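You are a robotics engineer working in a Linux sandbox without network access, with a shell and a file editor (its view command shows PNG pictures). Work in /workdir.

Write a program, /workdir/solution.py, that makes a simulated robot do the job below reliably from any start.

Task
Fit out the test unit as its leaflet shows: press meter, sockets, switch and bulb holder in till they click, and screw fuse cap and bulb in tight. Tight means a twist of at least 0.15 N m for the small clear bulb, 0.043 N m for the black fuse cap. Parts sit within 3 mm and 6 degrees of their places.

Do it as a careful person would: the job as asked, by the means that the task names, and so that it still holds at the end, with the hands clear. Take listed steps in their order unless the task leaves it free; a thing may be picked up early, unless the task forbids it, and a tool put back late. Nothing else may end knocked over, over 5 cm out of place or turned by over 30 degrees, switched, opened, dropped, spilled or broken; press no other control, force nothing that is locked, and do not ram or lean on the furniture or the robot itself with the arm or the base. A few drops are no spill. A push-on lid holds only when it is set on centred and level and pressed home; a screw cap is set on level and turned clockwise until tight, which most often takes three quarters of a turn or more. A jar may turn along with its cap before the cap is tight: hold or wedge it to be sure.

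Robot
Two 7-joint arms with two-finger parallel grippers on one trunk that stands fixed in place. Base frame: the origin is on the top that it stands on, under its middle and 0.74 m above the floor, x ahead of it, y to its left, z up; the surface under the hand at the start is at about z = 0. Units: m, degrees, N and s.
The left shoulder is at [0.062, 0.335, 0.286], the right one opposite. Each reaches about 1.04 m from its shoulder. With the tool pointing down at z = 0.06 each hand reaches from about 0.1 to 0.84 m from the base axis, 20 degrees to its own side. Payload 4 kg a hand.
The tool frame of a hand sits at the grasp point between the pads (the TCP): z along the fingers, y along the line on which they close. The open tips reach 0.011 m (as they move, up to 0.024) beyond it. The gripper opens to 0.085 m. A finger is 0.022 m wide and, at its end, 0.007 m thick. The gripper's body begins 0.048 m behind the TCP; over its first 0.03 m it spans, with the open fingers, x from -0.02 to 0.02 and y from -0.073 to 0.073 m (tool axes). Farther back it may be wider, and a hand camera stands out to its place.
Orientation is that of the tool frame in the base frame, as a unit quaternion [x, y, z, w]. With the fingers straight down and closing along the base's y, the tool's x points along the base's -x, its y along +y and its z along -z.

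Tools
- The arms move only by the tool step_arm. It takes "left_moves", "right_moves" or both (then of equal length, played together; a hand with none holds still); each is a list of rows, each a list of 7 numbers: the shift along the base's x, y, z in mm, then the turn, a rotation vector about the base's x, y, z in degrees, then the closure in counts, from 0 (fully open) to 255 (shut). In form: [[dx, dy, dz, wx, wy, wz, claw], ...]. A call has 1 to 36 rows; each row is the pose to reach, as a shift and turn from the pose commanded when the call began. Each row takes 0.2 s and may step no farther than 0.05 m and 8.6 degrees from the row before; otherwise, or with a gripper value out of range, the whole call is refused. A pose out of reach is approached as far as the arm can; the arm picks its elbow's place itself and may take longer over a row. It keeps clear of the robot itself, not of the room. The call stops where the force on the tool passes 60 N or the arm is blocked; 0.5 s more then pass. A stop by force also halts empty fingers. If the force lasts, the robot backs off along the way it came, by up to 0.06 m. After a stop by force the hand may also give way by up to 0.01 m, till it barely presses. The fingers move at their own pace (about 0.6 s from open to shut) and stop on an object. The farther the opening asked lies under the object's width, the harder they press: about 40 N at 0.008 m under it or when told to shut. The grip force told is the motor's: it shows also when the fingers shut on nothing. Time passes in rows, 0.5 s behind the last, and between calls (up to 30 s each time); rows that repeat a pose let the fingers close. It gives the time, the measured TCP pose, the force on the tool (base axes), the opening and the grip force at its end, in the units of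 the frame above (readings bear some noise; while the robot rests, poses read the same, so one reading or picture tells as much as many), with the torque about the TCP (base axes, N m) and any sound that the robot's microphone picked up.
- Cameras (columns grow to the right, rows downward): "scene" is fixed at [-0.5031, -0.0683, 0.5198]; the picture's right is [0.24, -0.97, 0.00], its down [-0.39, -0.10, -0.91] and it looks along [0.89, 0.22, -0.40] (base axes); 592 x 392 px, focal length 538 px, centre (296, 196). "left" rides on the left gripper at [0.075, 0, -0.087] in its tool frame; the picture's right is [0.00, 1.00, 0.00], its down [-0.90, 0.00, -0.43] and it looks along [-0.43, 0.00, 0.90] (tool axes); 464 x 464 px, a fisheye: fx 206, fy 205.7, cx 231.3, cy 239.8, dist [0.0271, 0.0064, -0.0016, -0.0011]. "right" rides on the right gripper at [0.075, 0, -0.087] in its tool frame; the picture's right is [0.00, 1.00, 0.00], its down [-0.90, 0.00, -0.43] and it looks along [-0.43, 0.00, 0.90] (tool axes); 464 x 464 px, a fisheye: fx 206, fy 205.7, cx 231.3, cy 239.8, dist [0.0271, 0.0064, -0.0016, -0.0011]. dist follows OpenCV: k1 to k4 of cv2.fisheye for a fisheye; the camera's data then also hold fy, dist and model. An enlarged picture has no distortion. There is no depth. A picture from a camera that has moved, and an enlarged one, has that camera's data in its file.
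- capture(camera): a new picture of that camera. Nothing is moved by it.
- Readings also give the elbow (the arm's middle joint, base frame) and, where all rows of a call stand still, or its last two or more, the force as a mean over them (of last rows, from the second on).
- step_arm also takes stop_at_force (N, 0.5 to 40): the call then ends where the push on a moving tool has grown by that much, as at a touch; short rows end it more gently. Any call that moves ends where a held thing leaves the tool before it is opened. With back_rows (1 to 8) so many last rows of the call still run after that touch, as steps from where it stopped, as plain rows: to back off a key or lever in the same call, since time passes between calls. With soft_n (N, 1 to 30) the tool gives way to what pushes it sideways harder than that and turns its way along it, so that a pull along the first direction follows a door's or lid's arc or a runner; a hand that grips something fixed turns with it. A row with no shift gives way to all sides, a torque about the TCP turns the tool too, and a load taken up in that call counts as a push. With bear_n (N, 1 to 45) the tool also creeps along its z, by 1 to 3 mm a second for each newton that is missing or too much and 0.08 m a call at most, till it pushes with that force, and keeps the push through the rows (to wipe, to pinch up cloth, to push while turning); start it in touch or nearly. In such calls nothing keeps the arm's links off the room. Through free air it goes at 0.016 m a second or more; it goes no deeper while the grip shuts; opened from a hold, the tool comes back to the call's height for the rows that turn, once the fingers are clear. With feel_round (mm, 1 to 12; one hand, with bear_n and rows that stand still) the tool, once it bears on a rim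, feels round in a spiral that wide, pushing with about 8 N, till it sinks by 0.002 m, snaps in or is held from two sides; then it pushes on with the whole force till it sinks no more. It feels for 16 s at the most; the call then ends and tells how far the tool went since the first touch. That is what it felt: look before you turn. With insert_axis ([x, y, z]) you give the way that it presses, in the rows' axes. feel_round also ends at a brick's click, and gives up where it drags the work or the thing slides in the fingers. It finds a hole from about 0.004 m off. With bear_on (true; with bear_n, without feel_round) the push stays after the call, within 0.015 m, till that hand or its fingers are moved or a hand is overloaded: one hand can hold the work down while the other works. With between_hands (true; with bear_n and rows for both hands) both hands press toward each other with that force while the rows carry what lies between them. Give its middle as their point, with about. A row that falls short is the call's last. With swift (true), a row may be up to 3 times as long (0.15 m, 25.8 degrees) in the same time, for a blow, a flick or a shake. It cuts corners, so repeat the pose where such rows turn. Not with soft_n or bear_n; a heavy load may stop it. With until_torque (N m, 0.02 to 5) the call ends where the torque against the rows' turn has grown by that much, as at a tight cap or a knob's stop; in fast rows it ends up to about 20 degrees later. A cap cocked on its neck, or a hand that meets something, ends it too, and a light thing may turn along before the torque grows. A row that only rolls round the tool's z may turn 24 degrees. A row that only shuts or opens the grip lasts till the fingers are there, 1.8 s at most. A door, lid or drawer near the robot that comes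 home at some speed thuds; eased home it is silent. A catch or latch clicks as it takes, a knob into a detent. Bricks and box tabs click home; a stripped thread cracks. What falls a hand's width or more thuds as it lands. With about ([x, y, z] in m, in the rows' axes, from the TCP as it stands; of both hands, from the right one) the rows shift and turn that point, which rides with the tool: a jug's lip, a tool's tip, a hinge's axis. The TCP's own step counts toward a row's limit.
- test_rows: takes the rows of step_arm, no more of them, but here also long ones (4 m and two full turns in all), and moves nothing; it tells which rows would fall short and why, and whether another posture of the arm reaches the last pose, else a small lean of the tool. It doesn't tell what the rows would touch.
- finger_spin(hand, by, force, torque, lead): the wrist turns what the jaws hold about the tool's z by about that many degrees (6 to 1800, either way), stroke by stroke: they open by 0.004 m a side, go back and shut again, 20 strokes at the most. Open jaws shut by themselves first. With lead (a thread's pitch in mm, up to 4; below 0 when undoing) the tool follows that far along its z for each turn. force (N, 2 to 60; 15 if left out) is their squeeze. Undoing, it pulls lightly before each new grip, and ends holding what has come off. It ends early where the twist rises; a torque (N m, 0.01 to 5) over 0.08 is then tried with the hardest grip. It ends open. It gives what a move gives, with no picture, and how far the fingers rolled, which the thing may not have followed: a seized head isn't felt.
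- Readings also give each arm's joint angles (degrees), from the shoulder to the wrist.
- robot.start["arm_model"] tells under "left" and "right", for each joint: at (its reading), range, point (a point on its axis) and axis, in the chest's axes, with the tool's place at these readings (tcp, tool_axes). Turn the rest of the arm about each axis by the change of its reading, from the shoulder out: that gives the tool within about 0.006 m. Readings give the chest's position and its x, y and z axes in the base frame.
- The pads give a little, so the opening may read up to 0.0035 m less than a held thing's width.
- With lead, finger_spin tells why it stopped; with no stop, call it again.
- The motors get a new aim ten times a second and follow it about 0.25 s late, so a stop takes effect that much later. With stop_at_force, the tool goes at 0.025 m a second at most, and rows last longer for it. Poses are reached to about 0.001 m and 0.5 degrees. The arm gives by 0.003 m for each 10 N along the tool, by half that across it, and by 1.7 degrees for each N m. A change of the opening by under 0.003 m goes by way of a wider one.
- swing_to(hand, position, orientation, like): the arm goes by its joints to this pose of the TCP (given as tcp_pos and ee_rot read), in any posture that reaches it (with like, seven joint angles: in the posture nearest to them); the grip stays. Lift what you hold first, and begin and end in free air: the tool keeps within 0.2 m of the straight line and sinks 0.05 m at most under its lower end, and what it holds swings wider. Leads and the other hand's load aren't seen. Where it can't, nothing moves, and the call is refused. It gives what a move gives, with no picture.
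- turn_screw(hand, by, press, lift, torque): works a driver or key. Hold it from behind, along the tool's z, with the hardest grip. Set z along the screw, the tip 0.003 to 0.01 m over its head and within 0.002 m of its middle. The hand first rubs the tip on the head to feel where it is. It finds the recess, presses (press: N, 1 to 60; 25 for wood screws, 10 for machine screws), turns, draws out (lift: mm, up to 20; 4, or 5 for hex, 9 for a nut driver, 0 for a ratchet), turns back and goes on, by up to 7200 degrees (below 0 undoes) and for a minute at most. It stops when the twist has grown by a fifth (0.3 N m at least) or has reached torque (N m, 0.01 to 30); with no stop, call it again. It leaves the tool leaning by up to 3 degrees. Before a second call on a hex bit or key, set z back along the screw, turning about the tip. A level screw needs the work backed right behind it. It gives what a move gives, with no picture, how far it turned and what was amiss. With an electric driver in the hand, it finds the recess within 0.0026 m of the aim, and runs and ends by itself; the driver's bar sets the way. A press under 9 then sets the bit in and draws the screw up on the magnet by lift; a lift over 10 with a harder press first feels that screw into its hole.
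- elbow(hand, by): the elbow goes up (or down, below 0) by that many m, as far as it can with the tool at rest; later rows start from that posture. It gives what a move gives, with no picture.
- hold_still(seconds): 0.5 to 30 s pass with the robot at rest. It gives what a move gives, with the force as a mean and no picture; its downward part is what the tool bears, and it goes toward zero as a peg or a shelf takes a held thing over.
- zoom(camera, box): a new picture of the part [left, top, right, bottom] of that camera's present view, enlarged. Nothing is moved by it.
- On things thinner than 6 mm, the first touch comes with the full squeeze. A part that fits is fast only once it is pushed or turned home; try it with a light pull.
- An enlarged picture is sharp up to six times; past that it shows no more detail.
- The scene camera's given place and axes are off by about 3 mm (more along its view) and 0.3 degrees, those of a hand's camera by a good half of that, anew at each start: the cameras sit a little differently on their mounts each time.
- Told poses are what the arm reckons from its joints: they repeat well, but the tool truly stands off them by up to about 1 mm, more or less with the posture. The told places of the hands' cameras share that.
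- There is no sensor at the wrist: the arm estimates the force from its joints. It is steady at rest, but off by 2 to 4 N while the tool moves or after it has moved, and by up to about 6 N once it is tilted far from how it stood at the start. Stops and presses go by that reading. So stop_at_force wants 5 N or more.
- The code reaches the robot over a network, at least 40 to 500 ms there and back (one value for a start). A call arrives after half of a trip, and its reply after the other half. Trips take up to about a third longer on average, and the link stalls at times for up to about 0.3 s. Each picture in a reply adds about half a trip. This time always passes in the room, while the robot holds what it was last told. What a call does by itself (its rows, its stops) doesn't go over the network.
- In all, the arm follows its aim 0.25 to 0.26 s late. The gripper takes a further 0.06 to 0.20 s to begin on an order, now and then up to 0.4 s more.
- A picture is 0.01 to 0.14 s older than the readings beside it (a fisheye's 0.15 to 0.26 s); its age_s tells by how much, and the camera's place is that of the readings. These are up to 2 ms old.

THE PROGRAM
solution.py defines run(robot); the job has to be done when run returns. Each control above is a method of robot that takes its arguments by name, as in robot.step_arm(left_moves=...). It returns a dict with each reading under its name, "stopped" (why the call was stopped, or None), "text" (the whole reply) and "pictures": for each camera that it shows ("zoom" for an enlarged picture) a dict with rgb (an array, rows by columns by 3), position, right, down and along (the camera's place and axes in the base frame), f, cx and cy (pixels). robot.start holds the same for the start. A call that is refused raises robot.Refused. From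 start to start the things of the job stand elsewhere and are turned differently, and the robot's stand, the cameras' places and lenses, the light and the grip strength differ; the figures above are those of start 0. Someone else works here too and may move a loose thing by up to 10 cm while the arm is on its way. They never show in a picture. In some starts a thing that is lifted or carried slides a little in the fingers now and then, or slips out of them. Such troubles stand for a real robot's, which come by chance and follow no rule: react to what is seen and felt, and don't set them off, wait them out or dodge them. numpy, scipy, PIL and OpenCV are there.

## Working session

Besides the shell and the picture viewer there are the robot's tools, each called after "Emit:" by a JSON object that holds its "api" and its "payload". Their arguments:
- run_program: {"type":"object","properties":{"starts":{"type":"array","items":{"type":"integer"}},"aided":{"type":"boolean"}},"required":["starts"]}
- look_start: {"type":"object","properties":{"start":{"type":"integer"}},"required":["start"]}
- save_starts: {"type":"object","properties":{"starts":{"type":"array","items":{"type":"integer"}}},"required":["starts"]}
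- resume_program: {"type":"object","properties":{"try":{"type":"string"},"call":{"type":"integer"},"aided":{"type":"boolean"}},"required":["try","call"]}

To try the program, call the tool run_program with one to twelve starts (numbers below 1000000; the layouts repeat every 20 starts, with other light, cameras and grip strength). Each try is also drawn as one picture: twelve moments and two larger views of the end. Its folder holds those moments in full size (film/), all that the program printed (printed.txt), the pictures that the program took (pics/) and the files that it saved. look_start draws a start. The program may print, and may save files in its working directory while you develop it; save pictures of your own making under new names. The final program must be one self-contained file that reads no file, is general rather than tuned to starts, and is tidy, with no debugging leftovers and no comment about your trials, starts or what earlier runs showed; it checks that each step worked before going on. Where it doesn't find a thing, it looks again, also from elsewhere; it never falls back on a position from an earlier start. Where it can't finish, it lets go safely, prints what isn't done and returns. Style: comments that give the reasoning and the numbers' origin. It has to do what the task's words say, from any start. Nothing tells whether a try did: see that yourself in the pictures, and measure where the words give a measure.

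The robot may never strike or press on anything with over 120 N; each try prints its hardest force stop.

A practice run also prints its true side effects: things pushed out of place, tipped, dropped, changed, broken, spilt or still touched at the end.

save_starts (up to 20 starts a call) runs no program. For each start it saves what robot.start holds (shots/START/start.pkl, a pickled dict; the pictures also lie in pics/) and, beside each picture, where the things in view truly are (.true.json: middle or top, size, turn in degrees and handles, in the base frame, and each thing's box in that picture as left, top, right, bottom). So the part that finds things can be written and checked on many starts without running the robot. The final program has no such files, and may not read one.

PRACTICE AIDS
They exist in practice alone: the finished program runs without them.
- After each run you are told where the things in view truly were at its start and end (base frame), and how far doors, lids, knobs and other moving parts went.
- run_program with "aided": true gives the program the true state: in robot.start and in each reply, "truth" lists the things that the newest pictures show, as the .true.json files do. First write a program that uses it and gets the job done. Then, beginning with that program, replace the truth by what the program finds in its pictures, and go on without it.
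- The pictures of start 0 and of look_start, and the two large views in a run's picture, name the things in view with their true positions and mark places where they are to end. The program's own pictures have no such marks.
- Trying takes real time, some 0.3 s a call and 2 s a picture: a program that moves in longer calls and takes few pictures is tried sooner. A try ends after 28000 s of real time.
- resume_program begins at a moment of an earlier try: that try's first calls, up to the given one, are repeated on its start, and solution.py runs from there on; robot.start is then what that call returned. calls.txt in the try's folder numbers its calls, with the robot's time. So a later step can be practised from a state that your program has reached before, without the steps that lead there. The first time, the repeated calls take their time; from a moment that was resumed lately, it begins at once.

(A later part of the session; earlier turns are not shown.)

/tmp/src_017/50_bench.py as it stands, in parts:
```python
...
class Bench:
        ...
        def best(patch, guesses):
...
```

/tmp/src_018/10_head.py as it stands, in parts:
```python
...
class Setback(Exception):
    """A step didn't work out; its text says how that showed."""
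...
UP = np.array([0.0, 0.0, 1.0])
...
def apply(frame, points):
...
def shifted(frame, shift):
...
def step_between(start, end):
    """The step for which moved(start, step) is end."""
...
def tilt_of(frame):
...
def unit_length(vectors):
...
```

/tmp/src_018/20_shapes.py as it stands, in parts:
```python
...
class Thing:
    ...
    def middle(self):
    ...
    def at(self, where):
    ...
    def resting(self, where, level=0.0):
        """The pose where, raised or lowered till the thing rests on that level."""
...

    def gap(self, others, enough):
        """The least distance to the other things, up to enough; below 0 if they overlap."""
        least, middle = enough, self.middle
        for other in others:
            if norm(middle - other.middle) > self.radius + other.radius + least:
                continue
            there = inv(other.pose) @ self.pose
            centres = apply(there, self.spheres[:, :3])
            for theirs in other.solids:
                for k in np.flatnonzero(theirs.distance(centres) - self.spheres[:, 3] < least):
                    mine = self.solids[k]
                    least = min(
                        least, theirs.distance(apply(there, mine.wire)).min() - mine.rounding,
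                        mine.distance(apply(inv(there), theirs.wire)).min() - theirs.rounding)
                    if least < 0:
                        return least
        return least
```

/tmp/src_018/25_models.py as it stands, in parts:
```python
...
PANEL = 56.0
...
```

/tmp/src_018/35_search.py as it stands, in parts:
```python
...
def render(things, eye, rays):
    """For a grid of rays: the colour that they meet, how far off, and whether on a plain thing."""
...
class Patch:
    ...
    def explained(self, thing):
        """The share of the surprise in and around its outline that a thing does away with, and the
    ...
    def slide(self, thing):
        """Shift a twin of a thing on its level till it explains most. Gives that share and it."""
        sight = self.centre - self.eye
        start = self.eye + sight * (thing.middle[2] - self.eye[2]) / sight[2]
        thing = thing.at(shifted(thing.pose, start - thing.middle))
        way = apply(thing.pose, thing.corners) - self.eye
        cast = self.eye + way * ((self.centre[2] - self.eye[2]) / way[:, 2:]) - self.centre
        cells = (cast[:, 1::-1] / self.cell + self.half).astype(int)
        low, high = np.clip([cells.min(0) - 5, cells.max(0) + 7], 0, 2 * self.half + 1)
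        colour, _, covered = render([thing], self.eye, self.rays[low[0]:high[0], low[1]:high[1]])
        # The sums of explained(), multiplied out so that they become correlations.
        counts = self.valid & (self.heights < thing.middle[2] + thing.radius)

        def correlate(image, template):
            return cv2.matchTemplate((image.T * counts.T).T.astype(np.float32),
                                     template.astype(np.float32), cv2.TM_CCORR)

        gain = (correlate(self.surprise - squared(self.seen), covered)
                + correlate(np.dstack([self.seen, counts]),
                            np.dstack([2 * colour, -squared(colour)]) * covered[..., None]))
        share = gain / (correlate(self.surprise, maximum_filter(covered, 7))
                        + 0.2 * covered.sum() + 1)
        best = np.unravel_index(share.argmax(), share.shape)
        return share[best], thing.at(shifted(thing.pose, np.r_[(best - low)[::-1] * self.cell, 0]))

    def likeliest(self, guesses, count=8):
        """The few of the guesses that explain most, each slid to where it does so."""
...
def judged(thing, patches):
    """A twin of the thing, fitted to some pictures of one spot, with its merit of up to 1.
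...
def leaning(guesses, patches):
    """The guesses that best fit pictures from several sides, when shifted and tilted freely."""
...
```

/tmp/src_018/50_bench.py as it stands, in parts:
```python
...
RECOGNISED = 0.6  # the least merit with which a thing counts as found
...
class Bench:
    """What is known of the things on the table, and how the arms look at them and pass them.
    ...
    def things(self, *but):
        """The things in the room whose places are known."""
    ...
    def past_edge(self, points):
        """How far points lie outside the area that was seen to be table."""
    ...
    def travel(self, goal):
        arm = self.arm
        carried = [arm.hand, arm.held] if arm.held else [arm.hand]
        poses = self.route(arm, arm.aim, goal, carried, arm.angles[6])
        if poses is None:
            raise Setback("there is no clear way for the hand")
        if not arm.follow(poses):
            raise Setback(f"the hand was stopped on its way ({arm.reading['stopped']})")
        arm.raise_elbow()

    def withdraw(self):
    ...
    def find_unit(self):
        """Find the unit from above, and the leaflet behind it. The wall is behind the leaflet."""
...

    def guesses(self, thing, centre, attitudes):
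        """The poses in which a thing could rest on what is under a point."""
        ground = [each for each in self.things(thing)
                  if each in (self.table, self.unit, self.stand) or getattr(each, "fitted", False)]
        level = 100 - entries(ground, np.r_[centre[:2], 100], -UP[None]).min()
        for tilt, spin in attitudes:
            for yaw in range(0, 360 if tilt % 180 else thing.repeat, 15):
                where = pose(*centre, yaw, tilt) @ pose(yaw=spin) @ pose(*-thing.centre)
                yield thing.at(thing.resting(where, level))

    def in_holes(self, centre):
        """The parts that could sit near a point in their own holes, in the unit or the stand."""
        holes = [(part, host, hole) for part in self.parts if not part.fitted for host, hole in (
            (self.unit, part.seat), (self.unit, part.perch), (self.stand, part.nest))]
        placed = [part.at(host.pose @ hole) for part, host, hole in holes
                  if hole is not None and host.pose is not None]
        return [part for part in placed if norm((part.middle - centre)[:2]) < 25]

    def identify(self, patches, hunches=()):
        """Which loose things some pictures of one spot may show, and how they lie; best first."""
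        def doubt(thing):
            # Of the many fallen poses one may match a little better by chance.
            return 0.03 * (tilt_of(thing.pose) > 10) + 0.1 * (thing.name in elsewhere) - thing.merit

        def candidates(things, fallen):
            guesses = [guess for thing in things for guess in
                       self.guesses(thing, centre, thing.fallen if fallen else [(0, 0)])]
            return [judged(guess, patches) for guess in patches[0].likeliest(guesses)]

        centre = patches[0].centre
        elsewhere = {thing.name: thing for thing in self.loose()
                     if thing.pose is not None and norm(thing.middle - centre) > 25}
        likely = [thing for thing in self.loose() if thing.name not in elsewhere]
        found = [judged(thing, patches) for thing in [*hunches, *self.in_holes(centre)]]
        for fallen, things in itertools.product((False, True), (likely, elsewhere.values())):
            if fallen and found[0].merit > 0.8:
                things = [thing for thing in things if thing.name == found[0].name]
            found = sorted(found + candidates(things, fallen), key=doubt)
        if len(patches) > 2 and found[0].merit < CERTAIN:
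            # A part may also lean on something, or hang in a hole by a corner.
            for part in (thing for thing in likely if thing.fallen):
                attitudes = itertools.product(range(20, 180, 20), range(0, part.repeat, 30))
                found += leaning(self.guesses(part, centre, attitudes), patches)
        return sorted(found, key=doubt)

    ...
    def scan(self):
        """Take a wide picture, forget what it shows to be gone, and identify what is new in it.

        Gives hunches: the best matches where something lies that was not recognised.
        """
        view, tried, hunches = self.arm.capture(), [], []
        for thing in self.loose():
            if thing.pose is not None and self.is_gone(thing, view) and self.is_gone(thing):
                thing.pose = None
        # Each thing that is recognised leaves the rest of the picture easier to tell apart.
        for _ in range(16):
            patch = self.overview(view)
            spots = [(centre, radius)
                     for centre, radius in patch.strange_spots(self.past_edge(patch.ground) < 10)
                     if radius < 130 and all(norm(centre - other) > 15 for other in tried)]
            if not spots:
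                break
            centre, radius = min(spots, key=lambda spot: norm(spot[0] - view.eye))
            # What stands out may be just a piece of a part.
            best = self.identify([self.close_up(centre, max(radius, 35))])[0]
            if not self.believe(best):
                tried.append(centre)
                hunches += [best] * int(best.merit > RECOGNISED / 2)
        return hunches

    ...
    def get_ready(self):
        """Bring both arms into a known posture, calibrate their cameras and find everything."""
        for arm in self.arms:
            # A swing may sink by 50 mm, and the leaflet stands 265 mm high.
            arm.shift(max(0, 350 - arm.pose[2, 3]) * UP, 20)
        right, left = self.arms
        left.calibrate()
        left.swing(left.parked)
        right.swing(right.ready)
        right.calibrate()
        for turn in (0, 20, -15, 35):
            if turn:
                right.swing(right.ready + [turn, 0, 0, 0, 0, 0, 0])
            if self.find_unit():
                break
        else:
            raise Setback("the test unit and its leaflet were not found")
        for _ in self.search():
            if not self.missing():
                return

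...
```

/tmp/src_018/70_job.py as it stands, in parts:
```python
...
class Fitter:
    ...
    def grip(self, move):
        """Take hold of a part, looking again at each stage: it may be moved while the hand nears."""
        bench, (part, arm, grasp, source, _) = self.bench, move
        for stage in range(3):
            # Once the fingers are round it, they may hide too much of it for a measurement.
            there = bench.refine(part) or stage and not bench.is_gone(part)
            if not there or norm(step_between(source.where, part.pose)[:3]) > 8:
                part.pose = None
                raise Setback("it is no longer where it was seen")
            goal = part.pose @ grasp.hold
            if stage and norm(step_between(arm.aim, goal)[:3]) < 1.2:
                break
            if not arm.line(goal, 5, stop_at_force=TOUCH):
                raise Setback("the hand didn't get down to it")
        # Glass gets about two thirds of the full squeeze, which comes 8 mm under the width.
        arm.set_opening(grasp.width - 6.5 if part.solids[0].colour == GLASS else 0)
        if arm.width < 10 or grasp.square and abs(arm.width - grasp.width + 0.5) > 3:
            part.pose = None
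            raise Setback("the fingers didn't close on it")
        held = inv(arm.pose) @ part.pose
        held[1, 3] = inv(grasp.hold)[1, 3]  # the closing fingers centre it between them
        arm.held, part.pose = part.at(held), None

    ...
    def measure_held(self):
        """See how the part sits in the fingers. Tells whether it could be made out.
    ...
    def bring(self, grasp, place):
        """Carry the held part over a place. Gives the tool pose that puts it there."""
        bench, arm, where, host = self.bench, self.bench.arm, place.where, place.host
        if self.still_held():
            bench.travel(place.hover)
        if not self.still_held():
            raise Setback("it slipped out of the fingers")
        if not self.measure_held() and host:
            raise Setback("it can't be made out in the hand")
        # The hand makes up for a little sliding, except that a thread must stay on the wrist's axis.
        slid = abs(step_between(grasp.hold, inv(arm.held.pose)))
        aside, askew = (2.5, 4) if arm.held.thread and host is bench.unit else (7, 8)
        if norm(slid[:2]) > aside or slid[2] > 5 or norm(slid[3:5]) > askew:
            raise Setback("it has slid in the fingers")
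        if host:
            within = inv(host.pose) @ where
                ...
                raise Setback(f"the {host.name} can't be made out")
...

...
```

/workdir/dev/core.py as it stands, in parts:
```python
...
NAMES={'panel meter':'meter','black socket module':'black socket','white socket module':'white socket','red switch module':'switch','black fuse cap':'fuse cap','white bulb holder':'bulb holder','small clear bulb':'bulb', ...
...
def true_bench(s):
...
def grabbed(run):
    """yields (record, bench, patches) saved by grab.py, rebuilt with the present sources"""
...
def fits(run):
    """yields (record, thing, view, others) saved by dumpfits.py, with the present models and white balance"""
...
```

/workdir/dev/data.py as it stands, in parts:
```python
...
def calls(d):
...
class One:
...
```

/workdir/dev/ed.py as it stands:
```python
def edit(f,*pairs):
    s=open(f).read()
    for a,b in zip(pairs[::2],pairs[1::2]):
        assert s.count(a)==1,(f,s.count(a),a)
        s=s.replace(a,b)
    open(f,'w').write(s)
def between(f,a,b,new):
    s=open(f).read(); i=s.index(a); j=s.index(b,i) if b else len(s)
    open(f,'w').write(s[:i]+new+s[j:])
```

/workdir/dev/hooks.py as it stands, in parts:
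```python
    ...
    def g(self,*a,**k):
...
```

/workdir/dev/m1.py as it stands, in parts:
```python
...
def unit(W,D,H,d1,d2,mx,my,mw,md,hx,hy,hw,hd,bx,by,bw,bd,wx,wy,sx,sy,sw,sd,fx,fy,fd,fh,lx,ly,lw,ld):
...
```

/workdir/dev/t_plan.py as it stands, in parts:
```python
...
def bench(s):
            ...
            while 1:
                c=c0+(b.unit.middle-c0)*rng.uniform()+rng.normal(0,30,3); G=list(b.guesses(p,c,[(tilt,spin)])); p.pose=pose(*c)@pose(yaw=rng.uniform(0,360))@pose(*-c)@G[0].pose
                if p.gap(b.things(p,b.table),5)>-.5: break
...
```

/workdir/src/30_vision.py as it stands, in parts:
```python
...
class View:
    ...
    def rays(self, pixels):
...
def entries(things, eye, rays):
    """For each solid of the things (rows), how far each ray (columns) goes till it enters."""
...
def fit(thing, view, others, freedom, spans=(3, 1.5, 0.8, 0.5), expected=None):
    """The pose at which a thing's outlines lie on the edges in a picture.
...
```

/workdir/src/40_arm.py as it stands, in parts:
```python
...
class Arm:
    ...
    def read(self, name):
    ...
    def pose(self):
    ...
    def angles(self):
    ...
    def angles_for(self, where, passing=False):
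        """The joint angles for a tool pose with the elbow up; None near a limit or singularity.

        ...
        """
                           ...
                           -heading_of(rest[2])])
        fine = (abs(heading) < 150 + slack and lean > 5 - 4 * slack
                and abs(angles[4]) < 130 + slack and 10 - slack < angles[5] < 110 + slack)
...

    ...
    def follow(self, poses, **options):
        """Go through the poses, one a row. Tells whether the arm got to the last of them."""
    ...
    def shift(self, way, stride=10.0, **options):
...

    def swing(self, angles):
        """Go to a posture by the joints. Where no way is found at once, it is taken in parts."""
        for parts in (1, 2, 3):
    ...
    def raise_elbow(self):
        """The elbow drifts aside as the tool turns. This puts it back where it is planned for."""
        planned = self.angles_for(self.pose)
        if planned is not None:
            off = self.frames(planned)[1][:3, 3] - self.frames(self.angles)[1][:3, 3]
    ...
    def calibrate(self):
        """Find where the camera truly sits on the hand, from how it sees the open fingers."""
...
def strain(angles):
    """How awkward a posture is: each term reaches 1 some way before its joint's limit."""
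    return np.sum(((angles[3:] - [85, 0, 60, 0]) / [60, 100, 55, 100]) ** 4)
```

View /workdir/view/a.png

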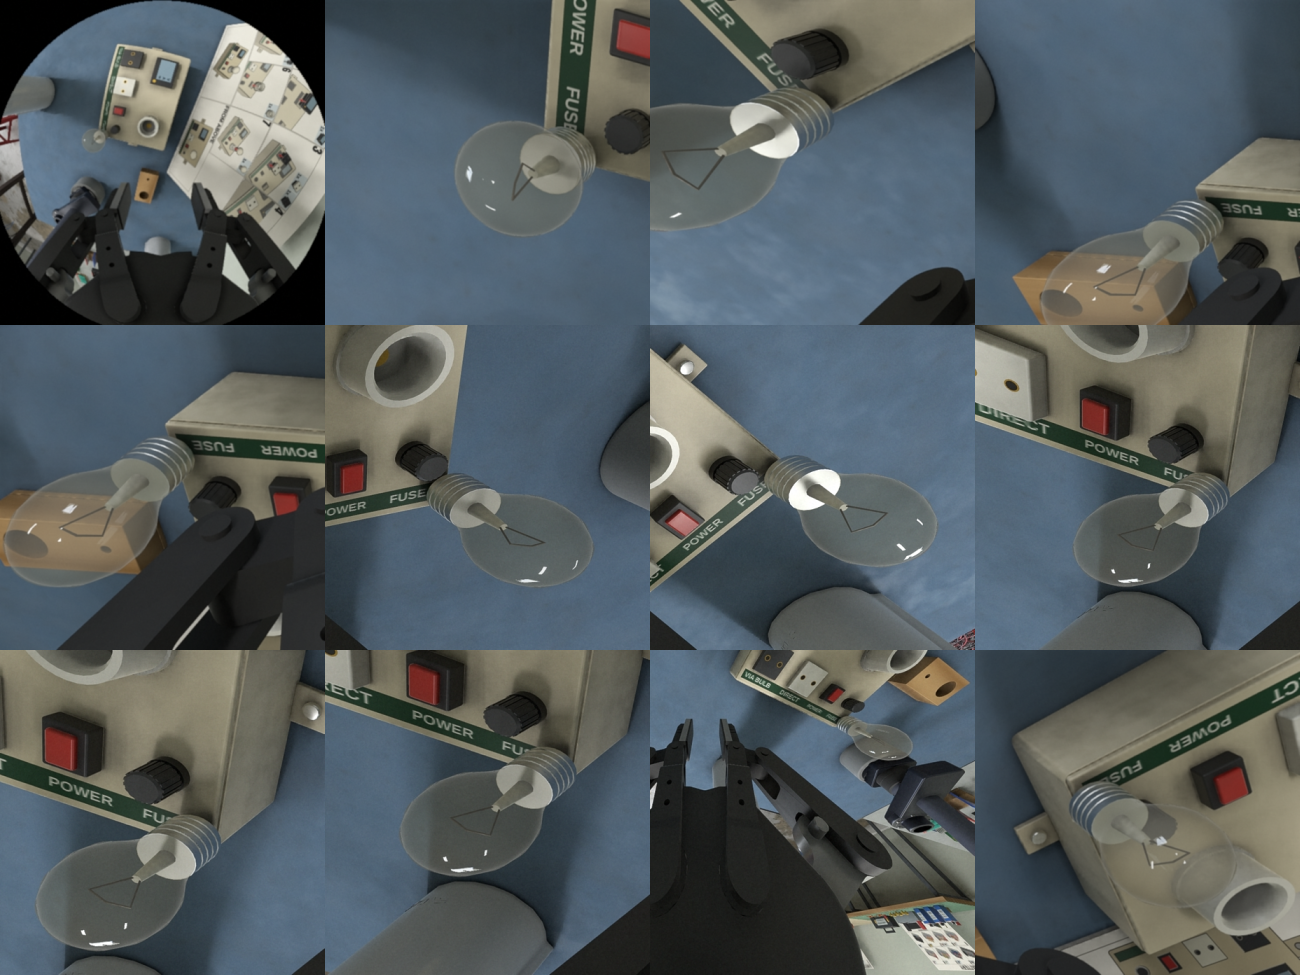

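```bash
cd /workdir/src && export OMP_NUM_THREADS=1 OPENBLAS_NUM_THREADS=1 && python - <<'E'
exec(open('/workdir/dev/ed.py').read())
edit('20_shapes.py',
'''    def gap(self, others, enough):
''','''    def lying(self, attitudes, level):
        """Twins that rest on a level, in each of some attitudes (as in fallen) and every heading."""
        return [self.at(self.resting(pose(yaw=yaw, pitch=tilt) @ pose(yaw=spin), level))
                for tilt, spin in attitudes
                for yaw in range(0, 360 if tilt % 180 else self.repeat, 15)]

    def gap(self, others, enough):
''')
between('50_bench.py','    def guesses(self','    def in_holes(','''    def guesses(self, things, fallen, patch):
        """The likeliest poses in which some things rest on something at the middle of a patch."""
        ground = [each for each in self.things() if each not in self.parts or each.fitted]
        below = 100 - entries(ground, np.r_[patch.centre[:2], 100], -UP[None]).min()
        # What shows against the table may stand on the panel, and the other way round.
        by_unit = norm(patch.centre - self.unit.middle) < self.unit.radius + 80
        return [guess for level in {0, round(below), PANEL * by_unit}
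                for guess in patch.likeliest(
                    twin for thing in things
                    for twin in thing.lying(thing.fallen if fallen else [(0, 0)], level))
                if level == 0 or guess.gap(ground, 5) < 5]

''')
edit('50_bench.py',
'''        def candidates(things, fallen):
            guesses = [guess for thing in things for guess in
                       self.guesses(thing, centre, thing.fallen if fallen else [(0, 0)])]
            return [judged(guess, patches) for guess in patches[0].likeliest(guesses)]

''','',
'''            found = sorted(found + candidates(things, fallen), key=doubt)
''','''            found += [judged(guess, patches) for guess in self.guesses(things, fallen, patches[0])]
            found.sort(key=doubt)
''',
'''                found += leaning(self.guesses(part, centre, attitudes), patches)
''','''                found += leaning(part.lying(attitudes, centre[2] - 15), patches)
''',
'''                hunches += [best] * int(best.merit > RECOGNISED / 2)
''','''                if best.merit > RECOGNISED / 2 and self.past_edge(best.middle) < 20:
                    hunches.append(best)
''',
'''        carried = [arm.hand, arm.held] if arm.held else [arm.hand]
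        poses''','''        if abs(arm.angles[2]) > 75:  # so twisted, the arm is not where the routes expect it
            arm.rise()
            arm.swing(arm.ready)
        carried = [arm.hand, arm.held] if arm.held else [arm.hand]
        poses''',
'''        if not arm.follow(poses):
            raise Setback(f"the hand was stopped on its way ({arm.reading['stopped']})")
        arm.raise_elbow()
''','''        for done in range(0, len(poses), 12):
            if not arm.follow(poses[done:done + 12]):
                raise Setback(f"the hand was stopped on its way ({arm.reading['stopped']})")
            arm.raise_elbow()
''',
'''        for arm in self.arms:
            # A swing may sink by 50 mm, and the leaflet stands 265 mm high.
            arm.shift(max(0, 350 - arm.pose[2, 3]) * UP, 20)
''','''        for arm in self.arms:
            arm.rise()
''')
edit('40_arm.py',
'lean > 5 - 4 * slack','lean > 5 - slack',
'''    def swing(self, angles):
''','''    def rise(self):
        """Go up to where a swing is safe: it may sink by 50 mm, and the leaflet is 265 mm high."""
        self.shift(max(0, 350 - self.aim[2, 3]) * UP, 20)

    def swing(self, angles):
''',
'''        planned = self.angles_for(self.pose)
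''','''        planned = self.angles_for(self.pose, passing=True)
''',
'''    return np.sum(((angles[3:] - [85, 0, 60, 0]) / [60, 100, 55, 100]) ** 4)''',
'''    return np.sum(((angles - [0, 45, 0, 85, 0, 60, 0]) / [120, 40, 90, 60, 100, 55, 100]) ** 4)''')
edit('70_job.py',
'abs(arm.width - grasp.width + 0.5) > 3:','abs(arm.width - grasp.width) > 3.5:',
'if not self.measure_held() and host:','if not self.measure_held() and host is bench.unit:')
E
cd /workdir; cat > /tmp/g4.py <<'E'
exec(open('/workdir/dev/core.py').read())
for o,b,P in grabbed(sys.argv[1]):
    t0=time.process_time(); f=b.identify(P); t=f[0]
    print(o['n'],len(P),P[0].centre.round(),t.name,'%.2f'%t.merit,t.middle.round(),round(tilt_of(t.pose)),'%.1fs'%(time.process_time()-t0),flush=True)
E
python /tmp/g4.py 018_start87; cat /tmp/d1.log
```

```text
324 1 [124. 116.  15.] bulb 0.79 [181. 111.  93.] 0 3.0s
326 1 [146. 109.  37.] bulb 0.50 [154. 146.  19.] 77 2.4s
328 2 [146. 109.  37.] bulb 0.20 [193. 151.  75.] 77 3.2s
330 1 [327. 186.  71.] bulb 0.00 [344. 169.  19.] 77 2.2s
331 1 [194. 128.  71.] bulb 0.50 [193.  35.  19.] 77 2.6s
338 1 [198. 106.  75.] bulb 0.46 [110. 109.  19.] 77 2.4s
340 2 [198. 106.  75.] bulb 0.32 [171. 123.  75.] 77 3.9s
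342 3 [198. 106.  75.] bulb 0.39 [191. 112.  69.] 17 17.9s
344 1 [197.  89.  71.] bulb 0.39 [187. 165.  19.] 77 2.3s
345 1 [156. 195.  15.] bulb 0.50 [171. 206.  19.] 77 3.0s
351 1 [233.  36.  15.] bulb 0.34 [222.  61.  19.] 77 2.1s
365 1 [145.  64.  43.] bulb 0.80 [183. 110.  92.] 0 1.3s
371 1 [106. 128.  15.] bulb 0.51 [131. 126.  37.] 0 2.3s
386 1 [181. 117.  71.] bulb 0.12 [193. 105.  37.] 0 1.9s
395 1 [164. 164.  15.] bulb 0.60 [174. 146.  37.] 0 2.7s
402 1 [88. 85. 15.] bulb 0.49 [137.  99.  37.] 0 1.1s
409 1 [193.  81.  71.] bulb 0.32 [183. 128.  37.] 0 2.1s
015_start58 93
018_start81 102
018_start82 135
```

```bash
cd /workdir && export OMP_NUM_THREADS=1 OPENBLAS_NUM_THREADS=1 && cat > /tmp/g5.py <<'E'
exec(open('/workdir/dev/core.py').read())
for o,b,P in grabbed('018_start87'):
    t=b.parts[6].at(pose(181,111,56)); s,g=P[0].slide(t)
    print(o['n'],'half',round(P[0].half*P[0].cell),'true merit %.2f'%judged(t,P).merit,np.round(P[0].explained(t),2),'slide %.2f'%s,g.middle.round(),'gap %.1f'%g.gap([b.unit],20),'-> %.2f'%judged(g,P).merit)
E
python /tmp/g5.py
```

```text
324 half 67 true merit 0.79 [0.9  0.85] slide 0.73 [186. 111.  93.] gap 0.3 -> 0.79
326 half 70 true merit 0.79 [0.85 0.82] slide -0.34 [215.  67.  93.] gap 0.6 -> -0.07
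328 half 70 true merit 0.77 [0.78 0.78] slide -0.27 [191. 173.  93.] gap 8.8 -> 0.13
330 half 65 true merit 0.00 [0. 0.] slide -0.11 [307. 227.  93.] gap 0.3 -> -1.70
331 half 65 true merit 0.76 [0.78 0.55] slide 0.44 [192. 156.  93.] gap 2.3 -> 0.33
338 half 70 true merit 0.81 [0.86 0.9 ] slide 0.30 [219. 111.  93.] gap -3.4 -> 0.28
340 half 70 true merit 0.78 [0.82 0.9 ] slide 0.32 [208.  96.  93.] gap -3.4 -> 0.17
342 half 70 true merit 0.79 [0.86 0.81] slide 0.53 [190.  86.  93.] gap 1.9 -> 0.18
344 half 65 true merit 0.78 [0.86 0.69] slide 0.37 [201.  66.  93.] gap 4.7 -> 0.27
345 half 65 true merit 0.77 [0.87 0.83] slide 0.66 [189.  99.  93.] gap 0.6 -> 0.47
351 half 65 true merit 0.24 [-0.23  0.43] slide -0.50 [186. 107.  93.] gap 0.3 -> 0.23
365 half 126 true merit 0.80 [0.87 0.49] slide 0.71 [177. 108.  93.] gap 0.5 -> 0.80
371 half 65 true merit 0.79 [0.88 0.56] slide 0.56 [198. 111.  93.] gap -1.6 -> 0.45
386 half 65 true merit -2.14 [-5.19  0.39] slide -0.13 [141. 124.  93.] gap 10.6 -> -0.27
395 half 65 true merit 0.81 [0.83 0.62] slide 0.69 [187. 106.  93.] gap 0.3 -> 0.53
402 half 82 true merit 0.82 [0.82 0.92] slide 0.72 [189. 112.  93.] gap 0.3 -> 0.81
409 half 65 true merit 0.76 [0.87 0.54] slide 0.29 [191.  53.  93.] gap 16.5 -> 0.25
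```

```bash
cd /workdir/src && export OMP_NUM_THREADS=1 OPENBLAS_NUM_THREADS=1 && python - <<'E'
exec(open('/workdir/dev/ed.py').read())
edit('35_search.py',
'''        counts = self.valid & (self.heights < thing.middle[2] + thing.radius)

        def correlate(image, template):
            return cv2.matchTemplate((image.T * counts.T).T.astype(np.float32),
                                     template.astype(np.float32), cv2.TM_CCORR)
''','''        counts = self.valid & (self.heights < thing.middle[2] + thing.radius)
        rows, columns = margin = (high - low) // 3  # so much of the thing may lie off the patch

        def correlate(image, template):
            image = cv2.copyMakeBorder((image.T * counts.T).T.astype(np.float32),
                                       rows, rows, columns, columns, cv2.BORDER_CONSTANT)
            return cv2.matchTemplate(image, template.astype(np.float32), cv2.TM_CCORR)
''',
'''        return share[best], thing.at(shifted(thing.pose, np.r_[(best - low)[::-1] * self.cell, 0]))
''','''        shift = (best - low - margin)[::-1] * self.cell
        return share[best], thing.at(shifted(thing.pose, [*shift, 0]))
''')
E
cd /workdir; python /tmp/g4.py 018_start87; sed -i 's/list(b.guesses(p,c,\[(tilt,spin)\]))/[x.at(shifted(x.pose,[*(c-x.middle)[:2],0])) for x in p.lying([(tilt,spin)],100-entries([b.table,b.unit,b.stand]+b.parts[:i],np.r_[c[:2],100],-UP[None]).min())]/' dev/t_plan.py;  timeout 450 python dev/t_fall.py 0 1
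```

```text
324 1 [124. 116.  15.] bulb 0.79 [181. 111.  93.] 0 2.8s
326 1 [146. 109.  37.] bulb 0.57 [167. 127.  75.] 77 2.3s
328 2 [146. 109.  37.] bulb 0.28 [200.  99.  75.] 77 3.3s
330 1 [327. 186.  71.] bulb 0.11 [271. 153.  75.] 77 2.0s
331 1 [194. 128.  71.] bulb 0.72 [179. 112.  94.] 0 2.4s
338 1 [198. 106.  75.] bulb 0.81 [182. 110.  92.] 0 2.1s
340 2 [198. 106.  75.] bulb 0.78 [182. 110.  91.] 0 2.9s
342 3 [198. 106.  75.] bulb 0.79 [182. 110.  92.] 0 4.4s
344 1 [197.  89.  71.] bulb 0.57 [176. 161.  37.] 0 2.2s
345 1 [156. 195.  15.] bulb 0.60 [177. 133.  75.] 77 2.6s
351 1 [233.  36.  15.] bulb 0.40 [239.  72.  19.] 77 2.5s
365 1 [145.  64.  43.] bulb 0.80 [183. 110.  92.] 0 1.7s
371 1 [106. 128.  15.] bulb 0.53 [120. 125.  37.] 0 3.1s
386 1 [181. 117.  71.] bulb 0.12 [193. 105.  37.] 0 2.7s
395 1 [164. 164.  15.] bulb 0.60 [174. 146.  37.] 0 3.2s
402 1 [88. 85. 15.] bulb 0.49 [137.  99.  37.] 0 1.2s
409 1 [193.  81.  71.] bulb 0.48 [195. 203.  19.] 77 2.4s
60 meter 79 | 79 0.76 h97, 79 0.80 h96, 79 0.86 h96, 79 0.82 h96 => 79 0.84 h96 d4 next fuse ca!0 0.39
60 fuse cap 180 | 180 0.76, 180 0.72, 90 0.59 h-157, 180 0.74 => 180 0.74 d1 next 90 0.56 h-157
61 black socket 180 | 180 0.89, 180 0.91, 180 0.85, 180 0.84 => 180 0.87 d3 next 79 0.49 h-168
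61 fuse cap 90 | 90 0.78 h-138, 90 0.79 h-137, 90 0.74 h-137, 90 0.78 h-138 => 90 0.80 h-137 d3 next 90 0.53 h-53
61 bulb holder 94 | 94 0.83 h-124, 94 0.83 h-124, 94 0.76 h-124, 94 0.83 h-124 => 94 0.83 h-124 d3 next 94 0.59 h57
61 bulb 77 | 77 0.82 h15, 77 0.81 h14, 77 0.69 h14, 77 0.75 h15 => 77 0.81 h15 d2 next 77 0.72 h133
64 black socket 79 | 79 0.76 h64, 79 0.76 h62, 79 0.83 h63, 79 0.84 h63 => 79 0.80 h63 d1 next 180 0.61
64 switch 78 | 79 0.70 h-126, 79 0.71 h-124, 79 0.86 h-124, 79 0.87 h-124 => 79 0.78 h-124 d1 next fuse ca!90 0.35 h150
64 bulb holder 94 | 94 0.87 h-134, 94 0.88 h-134, 94 0.84 h-133, 94 0.74 h-133 => 94 0.88 h-134 d1 next 94 0.64 h40
64 bulb 77 | 77 0.73 h-50, 77 0.78 h-50, 77 0.74 h-49, 77 0.76 h-50 => 77 0.76 h-50 d1 next 77 0.56 h31
68 black socket 79 | 79 0.82 h-14, 79 0.85 h-14, 79 0.73 h-14, 79 0.76 h-14 => 79 0.84 h-14 d2 next 180 0.68
68 white socket 79 | 79 0.81 h-101, 79 0.88 h-101, 79 0.67 h-102, 79 0.76 h-101 => 79 0.85 h-101 d3 next 0 0.40
68 fuse cap 90 | 90 0.76 h154, 90 0.77 h153, 90 0.76 h153, 90 0.81 h153 => 90 0.77 h153 d2 next 90 0.45 h-44
```

```bash
cd /workdir/src && export OMP_NUM_THREADS=1 OPENBLAS_NUM_THREADS=1 && python - <<'E'
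exec(open('/workdir/dev/ed.py').read())
edit('35_search.py',
'''        start = self.eye + sight * (thing.middle[2] - self.eye[2]) / sight[2]
        thing = thing.at(shifted(thing.pose, start - thing.middle))
''','''        scale = (thing.middle[2] - self.eye[2]) / sight[2]
        thing = thing.at(shifted(thing.pose, self.eye + scale * sight - thing.middle))
''',
'(best - low - margin)[::-1] * self.cell\n','(best - low - margin)[::-1] * self.cell * scale\n')
edit('50_bench.py',
'''        by_unit = norm(patch.centre - self.unit.middle) < self.unit.radius + 80
''','''        sight = unit_length(patch.centre - patch.eye)
        by_unit = norm(np.cross(sight, self.unit.middle - patch.eye)) < self.unit.radius + 50
''')
E
cd /workdir; python /tmp/g4.py 018_start87; cat /tmp/d1.log;  (nohup python dev/t_fall.py 0 1 > /tmp/tfall.log 2>&1 &); sleep 400; cat /tmp/d1.log
```

```text
324 1 [124. 116.  15.] bulb 0.80 [181. 111.  93.] 0 3.0s
326 1 [146. 109.  37.] bulb 0.52 [128. 171.  19.] 77 3.1s
328 2 [146. 109.  37.] bulb 0.41 [199. 105.  75.] 77 4.5s
330 1 [327. 186.  71.] bulb 0.10 [272. 153.  75.] 77 2.0s
331 1 [194. 128.  71.] bulb 0.51 [180.  49.  37.] 0 2.8s
338 1 [198. 106.  75.] bulb 0.81 [182. 110.  92.] 0 2.6s
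340 2 [198. 106.  75.] bulb 0.78 [182. 110.  91.] 0 3.1s
342 3 [198. 106.  75.] bulb 0.79 [182. 110.  92.] 0 5.3s
344 1 [197.  89.  71.] bulb 0.54 [153. 204.  19.] 77 2.2s
345 1 [156. 195.  15.] bulb 0.77 [183. 111.  92.] 0 3.7s
351 1 [233.  36.  15.] bulb 0.40 [239.  72.  19.] 77 2.8s
365 1 [145.  64.  43.] bulb 0.80 [183. 111.  93.] 0 1.8s
371 1 [106. 128.  15.] bulb 0.79 [182. 111.  92.] 0 3.7s
386 1 [181. 117.  71.] bulb 0.13 [191. 103.  37.] 0 2.6s
395 1 [164. 164.  15.] bulb 0.78 [184. 110.  93.] 0 3.4s
402 1 [88. 85. 15.] bulb 0.82 [184. 110.  92.] 0 2.8s
409 1 [193.  81.  71.] bulb 0.53 [182. 202.  19.] 77 3.0s
015_start58 93
018_start81 102
018_start82 135
018_start84 109
018_start98 151
015_start58 93
018_start81 102
018_start82 135
018_start84 109
018_start98 151
018_start83 169
018_start87 127
017_start29 114
```

```bash
cd /workdir/src && export OMP_NUM_THREADS=1 OPENBLAS_NUM_THREADS=1 && pkill -f t_fall; python - <<'E'
exec(open('/workdir/dev/ed.py').read())
edit('35_search.py',
'''        scale = (thing.middle[2] - self.eye[2]) / sight[2]
        thing = thing.at(shifted(thing.pose, self.eye + scale * sight - thing.middle))
''','''        start = self.eye + sight * (thing.middle[2] - self.eye[2]) / sight[2]
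        thing = thing.at(shifted(thing.pose, start - thing.middle))
''',
'''        colour, _, covered = render([thing], self.eye, self.rays[low[0]:high[0], low[1]:high[1]])
''','''        rays = self.rays[low[0]:high[0], low[1]:high[1]]
        colour, depth, covered = render([thing], self.eye, rays)
        if not covered.any():
            return 0.0, thing
''',
'''        shift = (best - low - margin)[::-1] * self.cell * scale
''','''        # What is nearer to the camera than the patch's level goes less far than its image.
        nearness = np.mean(depth[covered] * rays[covered, 2]) / sight[2]
        shift = (best - low - margin)[::-1] * self.cell * nearness
''')
E
cd /workdir; cat dev/t_rec.py; python /tmp/g4.py 018_start87
```

```text
exec(open('/workdir/dev/data.py').read())
from multiprocessing import Pool
kind=sys.argv[1]
def one(d):
    out=[]
    for tag,b,a,v in shots(d):
        if not tag.startswith(kind): continue
        t=[t for t in b.loose() if t.name==tag.split(' ',1)[1]][0]; t0=time.process_time()
        known=b.scenery(t) if kind=='near' else b.scenery(*b.loose())
        res=[]
        for up in (True,False):
            g=[g for x in b.loose() for g in b.guesses(x,t.middle,[(0,0)] if up else x.fallen)]
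            res.append(Patch(v,known,t.middle,t.radius+30,max(1,(t.radius+30)/55)).recognise(g)); res[-1]+=(time.process_time()-t0,)
        m,f,_=max(res,key=lambda e:e[0])
        e=step_between(t.pose,f.pose); dy=(e[5]+t.repeat/2)%t.repeat-t.repeat/2 if t.repeat>15 else 0
        ok=f.name==t.name and norm(f.middle-t.middle)<7 and abs(tilt_of(f.pose)-tilt_of(t.pose))<8 and (abs(dy)<4 or kind=='far' and t.name=='bulb holder')
        out.append((ok,t.name,m,res[0][0]-res[1][0],dy,res[0][2],res[1][2],f'{d[-2:]} {t.name}: up {res[0][1].name} {res[0][0]:.2f} fallen {res[1][1].name} {tilt_of(res[1][1].pose):.0f} {res[1][0]:.2f} dyaw {dy:.0f} d {norm(f.middle-t.middle):.1f}',None if ok and m>.7 else draw(v,[f],known,f'{d[-2:]} {t.name} {m:.2f}')))
    return out
with Pool(2) as p: R=sum(p.map(one,RUNS[::int(sys.argv[2]) if len(sys.argv)>2 else 1]),[])
for n in dict.fromkeys(r[1] for r in R):
    x=[r for r in R if r[1]==n]; g=np.array([r[2:7] for r in x if r[0]])
    print(n,len(g),'/',len(x),*(['merit min/med %.2f %.2f'%(g[:,0].min(),np.median(g[:,0])),'lead %.2f %.2f'%(g[:,1].min(),np.median(g[:,1])),'yaw rms %.1f'%g[:,2].std(),'cpu',g[:,3:].mean(0)] if len(g) else []))
for r in [r for r in R if not r[0]][:25]: print(r[7])
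ims=[r[8] for r in sorted(R,key=lambda r:r[0]) if r[8] is not None][:20]
if ims: grid(ims,5,sc=.6)
324 1 [124. 116.  15.] bulb 0.80 [181. 111.  93.] 0 2.5s
326 1 [146. 109.  37.] bulb 0.48 [140. 151.  37.] 0 2.7s
328 2 [146. 109.  37.] bulb 0.43 [197. 105.  75.] 77 3.9s
330 1 [327. 186.  71.] bulb 0.07 [274. 154.  75.] 77 2.4s
331 1 [194. 128.  71.] bulb 0.51 [180.  50.  37.] 0 2.9s
338 1 [198. 106.  75.] bulb 0.81 [183. 110.  92.] 0 2.7s
340 2 [198. 106.  75.] bulb 0.79 [182. 110.  91.] 0 3.9s
342 3 [198. 106.  75.] bulb 0.79 [182. 110.  92.] 0 5.8s
344 1 [197.  89.  71.] bulb 0.53 [171. 205.  19.] 77 3.1s
345 1 [156. 195.  15.] bulb 0.76 [183. 111.  92.] 0 3.8s
351 1 [233.  36.  15.] bulb 0.41 [240.  71.  19.] 77 3.2s
365 1 [145.  64.  43.] bulb 0.80 [183. 111.  93.] 0 1.9s
371 1 [106. 128.  15.] bulb 0.80 [182. 111.  92.] 0 3.6s
386 1 [181. 117.  71.] bulb 0.13 [191. 103.  37.] 0 2.7s
395 1 [164. 164.  15.] bulb 0.80 [184. 110.  93.] 0 3.4s
402 1 [88. 85. 15.] bulb 0.81 [184. 110.  92.] 0 2.8s
409 1 [193.  81.  71.] bulb 0.52 [182. 200.  19.] 77 3.1s
```

```bash
cd /workdir && export OMP_NUM_THREADS=1 OPENBLAS_NUM_THREADS=1 && cat > dev/t_unit.py <<'E'
# calibration, unit and leaflet with the present sources on recorded pictures
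exec(open('/workdir/dev/data.py').read())
for d in sorted(sum((glob.glob(f'/workdir/runs/{r}_*') for r in sys.argv[1:]),[])):
    s=int(d.split('start')[-1]); T=true_bench(s); o=One(); pics=[]
    for name,k,r in calls(d):
        if name=='start': o.start=r; b=Bench(o)
        elif isinstance(r,str): continue
        elif 'left_tcp_pos' in r:
            for a in b.arms: a.reading=r
        else:
            pics.append(r)
            if len(pics)<3: o.r=r; b.arms[k['camera']=='left'].calibrate()
            if len(pics)==4: break
    o.capture=lambda **k:pics[2]; o.zoom=lambda **k:pics[3]
    ok=b.find_unit(); old=[np.array(l.split('[')[1].strip(' ]\n').split(),float)[:3] for l in open(d+'/log.txt') if ' mount ' in l]
    new=[step_between(a.told_mount,a.mount)[:3] for a in b.arms[::-1]]
    print(s,ok,'mount change',(np.array(new)-old).ravel().round(1),'unit',step_between(T.unit.pose,b.unit.pose)[[0,1,2,5]].round(1),'leaflet',step_between(T.leaflet.pose,b.leaflet.pose)[[0,1,5]].round(),flush=True)
E
python dev/t_unit.py 017 018; cat /tmp/d1.log | tail -3
```

```text
29 True mount change [-0. -0.  0.  0.  0.  0.] unit [-0.3  0.5  0.4  0. ] leaflet [ 0.  1. -0.]
30 True mount change [-0. -0.  0.  0. -0.  0.] unit [-0.7 -0.2  1.1  0.1] leaflet [-2. -1.  1.]
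45 True mount change [-0.  0. -0. -0.  0.  0.] unit [-0.6 -1.2 -0.7 -0.1] leaflet [ 0.  0. -0.]
48 True mount change [-0.  -0.  -0.1  0.  -0.  -0. ] unit [-0.2  0.2 -0.5  0.1] leaflet [ 1. -0.  1.]
54 True mount change [ 0.  0. -0. -0. -0. -0.] unit [ 0.7  0.5 -0.3 -0.1] leaflet [ 1. -0.  0.]
56 True mount change [-0. -0.  0. -0.  0. -0.] unit [-0.2  0.1 -0.   0. ] leaflet [ 0. -1. -0.]
59 True mount change [ 0. -0. -0.  0. -0. -0.] unit [-1.2  0.8 -0.2 -0. ] leaflet [ 0.  0. -0.]
62 True mount change [ 0. -0.  0.  0. -0. -0.] unit [-0.1  1.2 -0.1  0.1] leaflet [ 2. -0.  0.]
63 True mount change [-0. -0. -0.  0.  0. -0.] unit [-1.5 -1.4  0.3  0. ] leaflet [-2. -1.  0.]
66 True mount change [ 0. -0. -0. -0.  0. -0.] unit [-0.6  0.5  0.  -0.1] leaflet [-0. -0. -0.]
72 True mount change [-0.  0.  0. -0. -0.  0.] unit [ 1.   0.1 -0.4 -0.1] leaflet [ 1.  0. -0.]
80 True mount change [ 0.   0.   0.  -0.  -0.   0.1] unit [-0.6 -2.  -0.1  0.1] leaflet [-1. -1.  0.]
81 True mount change [ 0. -0.  0.  0. -0.  0.] unit [-0.2 -0.5  0.   0. ] leaflet [ 0. -1. -0.]
82 True mount change [-0. -0.  0.  0.  0.  0.] unit [-0.6 -0.  -0.5 -0.1] leaflet [ 1. -1.  0.]
83 True mount change [-0. -0.  0. -0. -0.  0.] unit [ 0.4  0.7  0.4 -0.2] leaflet [-1.  0. -0.]
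84 True mount change [-0.  -0.   0.  -0.  -0.   0.1] unit [0.5 0.8 0.  0.1] leaflet [1. 0. 0.]
87 True mount change [-0. -0.  0.  0. -0. -0.] unit [ 0.6  0.4  0.5 -0. ] leaflet [-0.  0.  0.]
89 True mount change [ 0.  0. -0. -0.  0.  0.] unit [-2.   0.1  0.  -0. ] leaflet [-2.  0. -0.]
91 True mount change [ 0.  0. -0.  0.  0.  0.] unit [-1.   0.4  0.1  0.1] leaflet [ 0. -1.  0.]
93 True mount change [ 0.  -0.  -0.1  0.   0.   0.1] unit [ 0.4  0.2 -0.3 -0.1] leaflet [-1. -1.  0.]
95 True mount change [ 0. -0.  0. -0.  0. -0.] unit [-1.  -0.2 -0.1  0.3] leaflet [-1. -0.  1.]
96 True mount change [ 0.  -0.1 -0.   0.   0.  -0. ] unit [ 0.3 -0.2 -0.1 -0.2] leaflet [ 1. -2. -0.]
97 True mount change [ 0. -0. -0. -0. -0.  0.] unit [ 0.7 -0.9 -0.2  0.1] leaflet [ 2. -1.  0.]
98 True mount change [-0. -0.  0.  0.  0.  0.] unit [ 0.8 -0.  -0.1 -0.1] leaflet [0. 0. 0.]
017_start29 114
017_start30 101
017_start48 90
```

```bash
cd /workdir && export OMP_NUM_THREADS=1 OPENBLAS_NUM_THREADS=1 && cat > dev/t_held.py <<'E'
exec(open('/workdir/dev/core.py').read())
n_all=0
for f in sorted(glob.glob('/tmp/fits_01[78]*')):
  run=f[10:-4]
  for n,g in itertools.groupby(fits(run),key=lambda x:x[0]['n']):
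    g=[x for x in g if x[0]['who']=='measure_held']
    if len(g)!=5: continue
    ms=[fit(t,v,o,*e['a']) for e,t,v,o in g]; e,t,v,o=g[0]; n_all+=1
    firm,slid=ms[0],max(ms[1:],key=lambda m:m.found)
    T=[d for d in e['truth'] or () if NAMES.get(d['name'])==t.name]
    if slid.found>1.1*firm.found and T:
        c=1000*np.array(T[0]['centre']); rays=[unit_length(apply(m.where,t.corners)-v.eye) for m in (firm,slid)]
        apart=norm(rays[0]-rays[1],axis=1).max()*norm(t.middle-v.eye)
        print(run[2:3],run[-2:],n,t.name[:7],'ratio %.2f share %.2f/%.2f apart %.1f'%(slid.found/max(firm.found,1),firm.share,slid.share,apart),'err',(c-t.at(firm.where).middle).round(1),(c-t.at(slid.where).middle).round(1),'tilt',T[0]['tilt'],round(tilt_of(firm.where)),round(tilt_of(slid.where)),flush=True)
print(n_all)
E
timeout 570 python dev/t_held.py
```

```text
7 45 116 switch ratio 3.49 share 0.30/1.00 apart 4.0 err [ 0.1  1.5 -3.2] [ 0.2 -1.9 -1.1] tilt 0 3 1
7 45 187 bulb ratio 3.00 share 0.20/0.59 apart 7.2 err [0.9 1.3 1. ] [ 0.6 -1.3  1.3] tilt 81 77 82
8 82 59 meter ratio 1.12 share 0.79/0.88 apart 1.1 err [ 0.2  0.1 -1.3] [-0.1  0.2  0.1] tilt 110 112 114
8 82 84 meter ratio 1.40 share 0.44/0.62 apart 1.3 err [-1.8  0.7  0.1] [-1.7  0.7 -0.4] tilt 0 1 4
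8 83 492 bulb ho ratio 1.80 share 0.50/0.61 apart 3.7 err [ 0.1 -2.  -1.9] [ 0.2 -3.3 -1.4] tilt 1 1 8
8 91 94 black s ratio 1.35 share 0.36/0.40 apart 5.8 err [3.5 0.2 0.9] [ 3.4 -0.4  6.3] tilt 111 109 113
8 91 96 black s ratio 3.00 share 0.22/0.84 apart 6.1 err [0.8 2.8 7. ] [0.4 0.7 1.6] tilt 110 114 110
8 91 116 black s ratio 1.19 share 0.81/0.93 apart 1.8 err [-2.7 -0.  -1. ] [-1.6 -0.1  0.1] tilt 79 80 84
8 91 262 fuse ca ratio 1.11 share 0.63/0.67 apart 1.3 err [-0.1 -1.5 -0.4] [ 0.  -1.4  3.3] tilt 1 1 3
8 91 367 bulb ratio 1.11 share 0.37/0.40 apart 2.0 err [-0.7  0.7 -0.2] [0.4 0.5 0.4] tilt 1 0 4
8 91 387 bulb ratio 1.10 share 0.63/0.69 apart 0.3 err [-0.1 -1.3 -0.3] [-0.1 -1.1 -0.4] tilt 1 0 1
8 93 242 switch ratio 1.21 share 0.72/0.66 apart 7.1 err [ 0.8 -0.5 -2.9] [-7.4 -8.8 25.9] tilt 110 48 35
8 96 269 fuse ca ratio 1.16 share 0.62/0.71 apart 0.5 err [1.1 0.9 0.1] [2.3 1.6 0.3] tilt 1 1 3
8 96 283 fuse ca ratio 1.44 share 0.44/0.69 apart 4.3 err [ 5.7 -4.6  1.8] [-0.6 -0.7 -1.4] tilt 20 0 10
8 96 357 fuse ca ratio 1.16 share 0.62/0.72 apart 0.6 err [ 2.2  0.7 -0.1] [3.6 1.6 0. ] tilt 1 2 4
8 97 116 black s ratio 1.41 share 0.54/0.59 apart 6.1 err [-1.4 -2.  -4. ] [-3.  -2.1 -5.1] tilt 3 1 17
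8 97 118 black s ratio 1.37 share 0.44/0.75 apart 7.4 err [-1.9 -2.3 -4.9] [-0.9 -1.8 -1.2] tilt 19 0 17
8 97 248 bulb ho ratio 1.98 share 0.33/0.65 apart 2.4 err [-0.2 -0.6 -6. ] [-0.9  1.2 -1.1] tilt 0 0 1
8 98 298 bulb ho ratio 1.14 share 0.71/0.80 apart 0.5 err [ 2.4 -0.2 -1.1] [ 2.1 -0.2 -0.3] tilt 113 110 109
177
```

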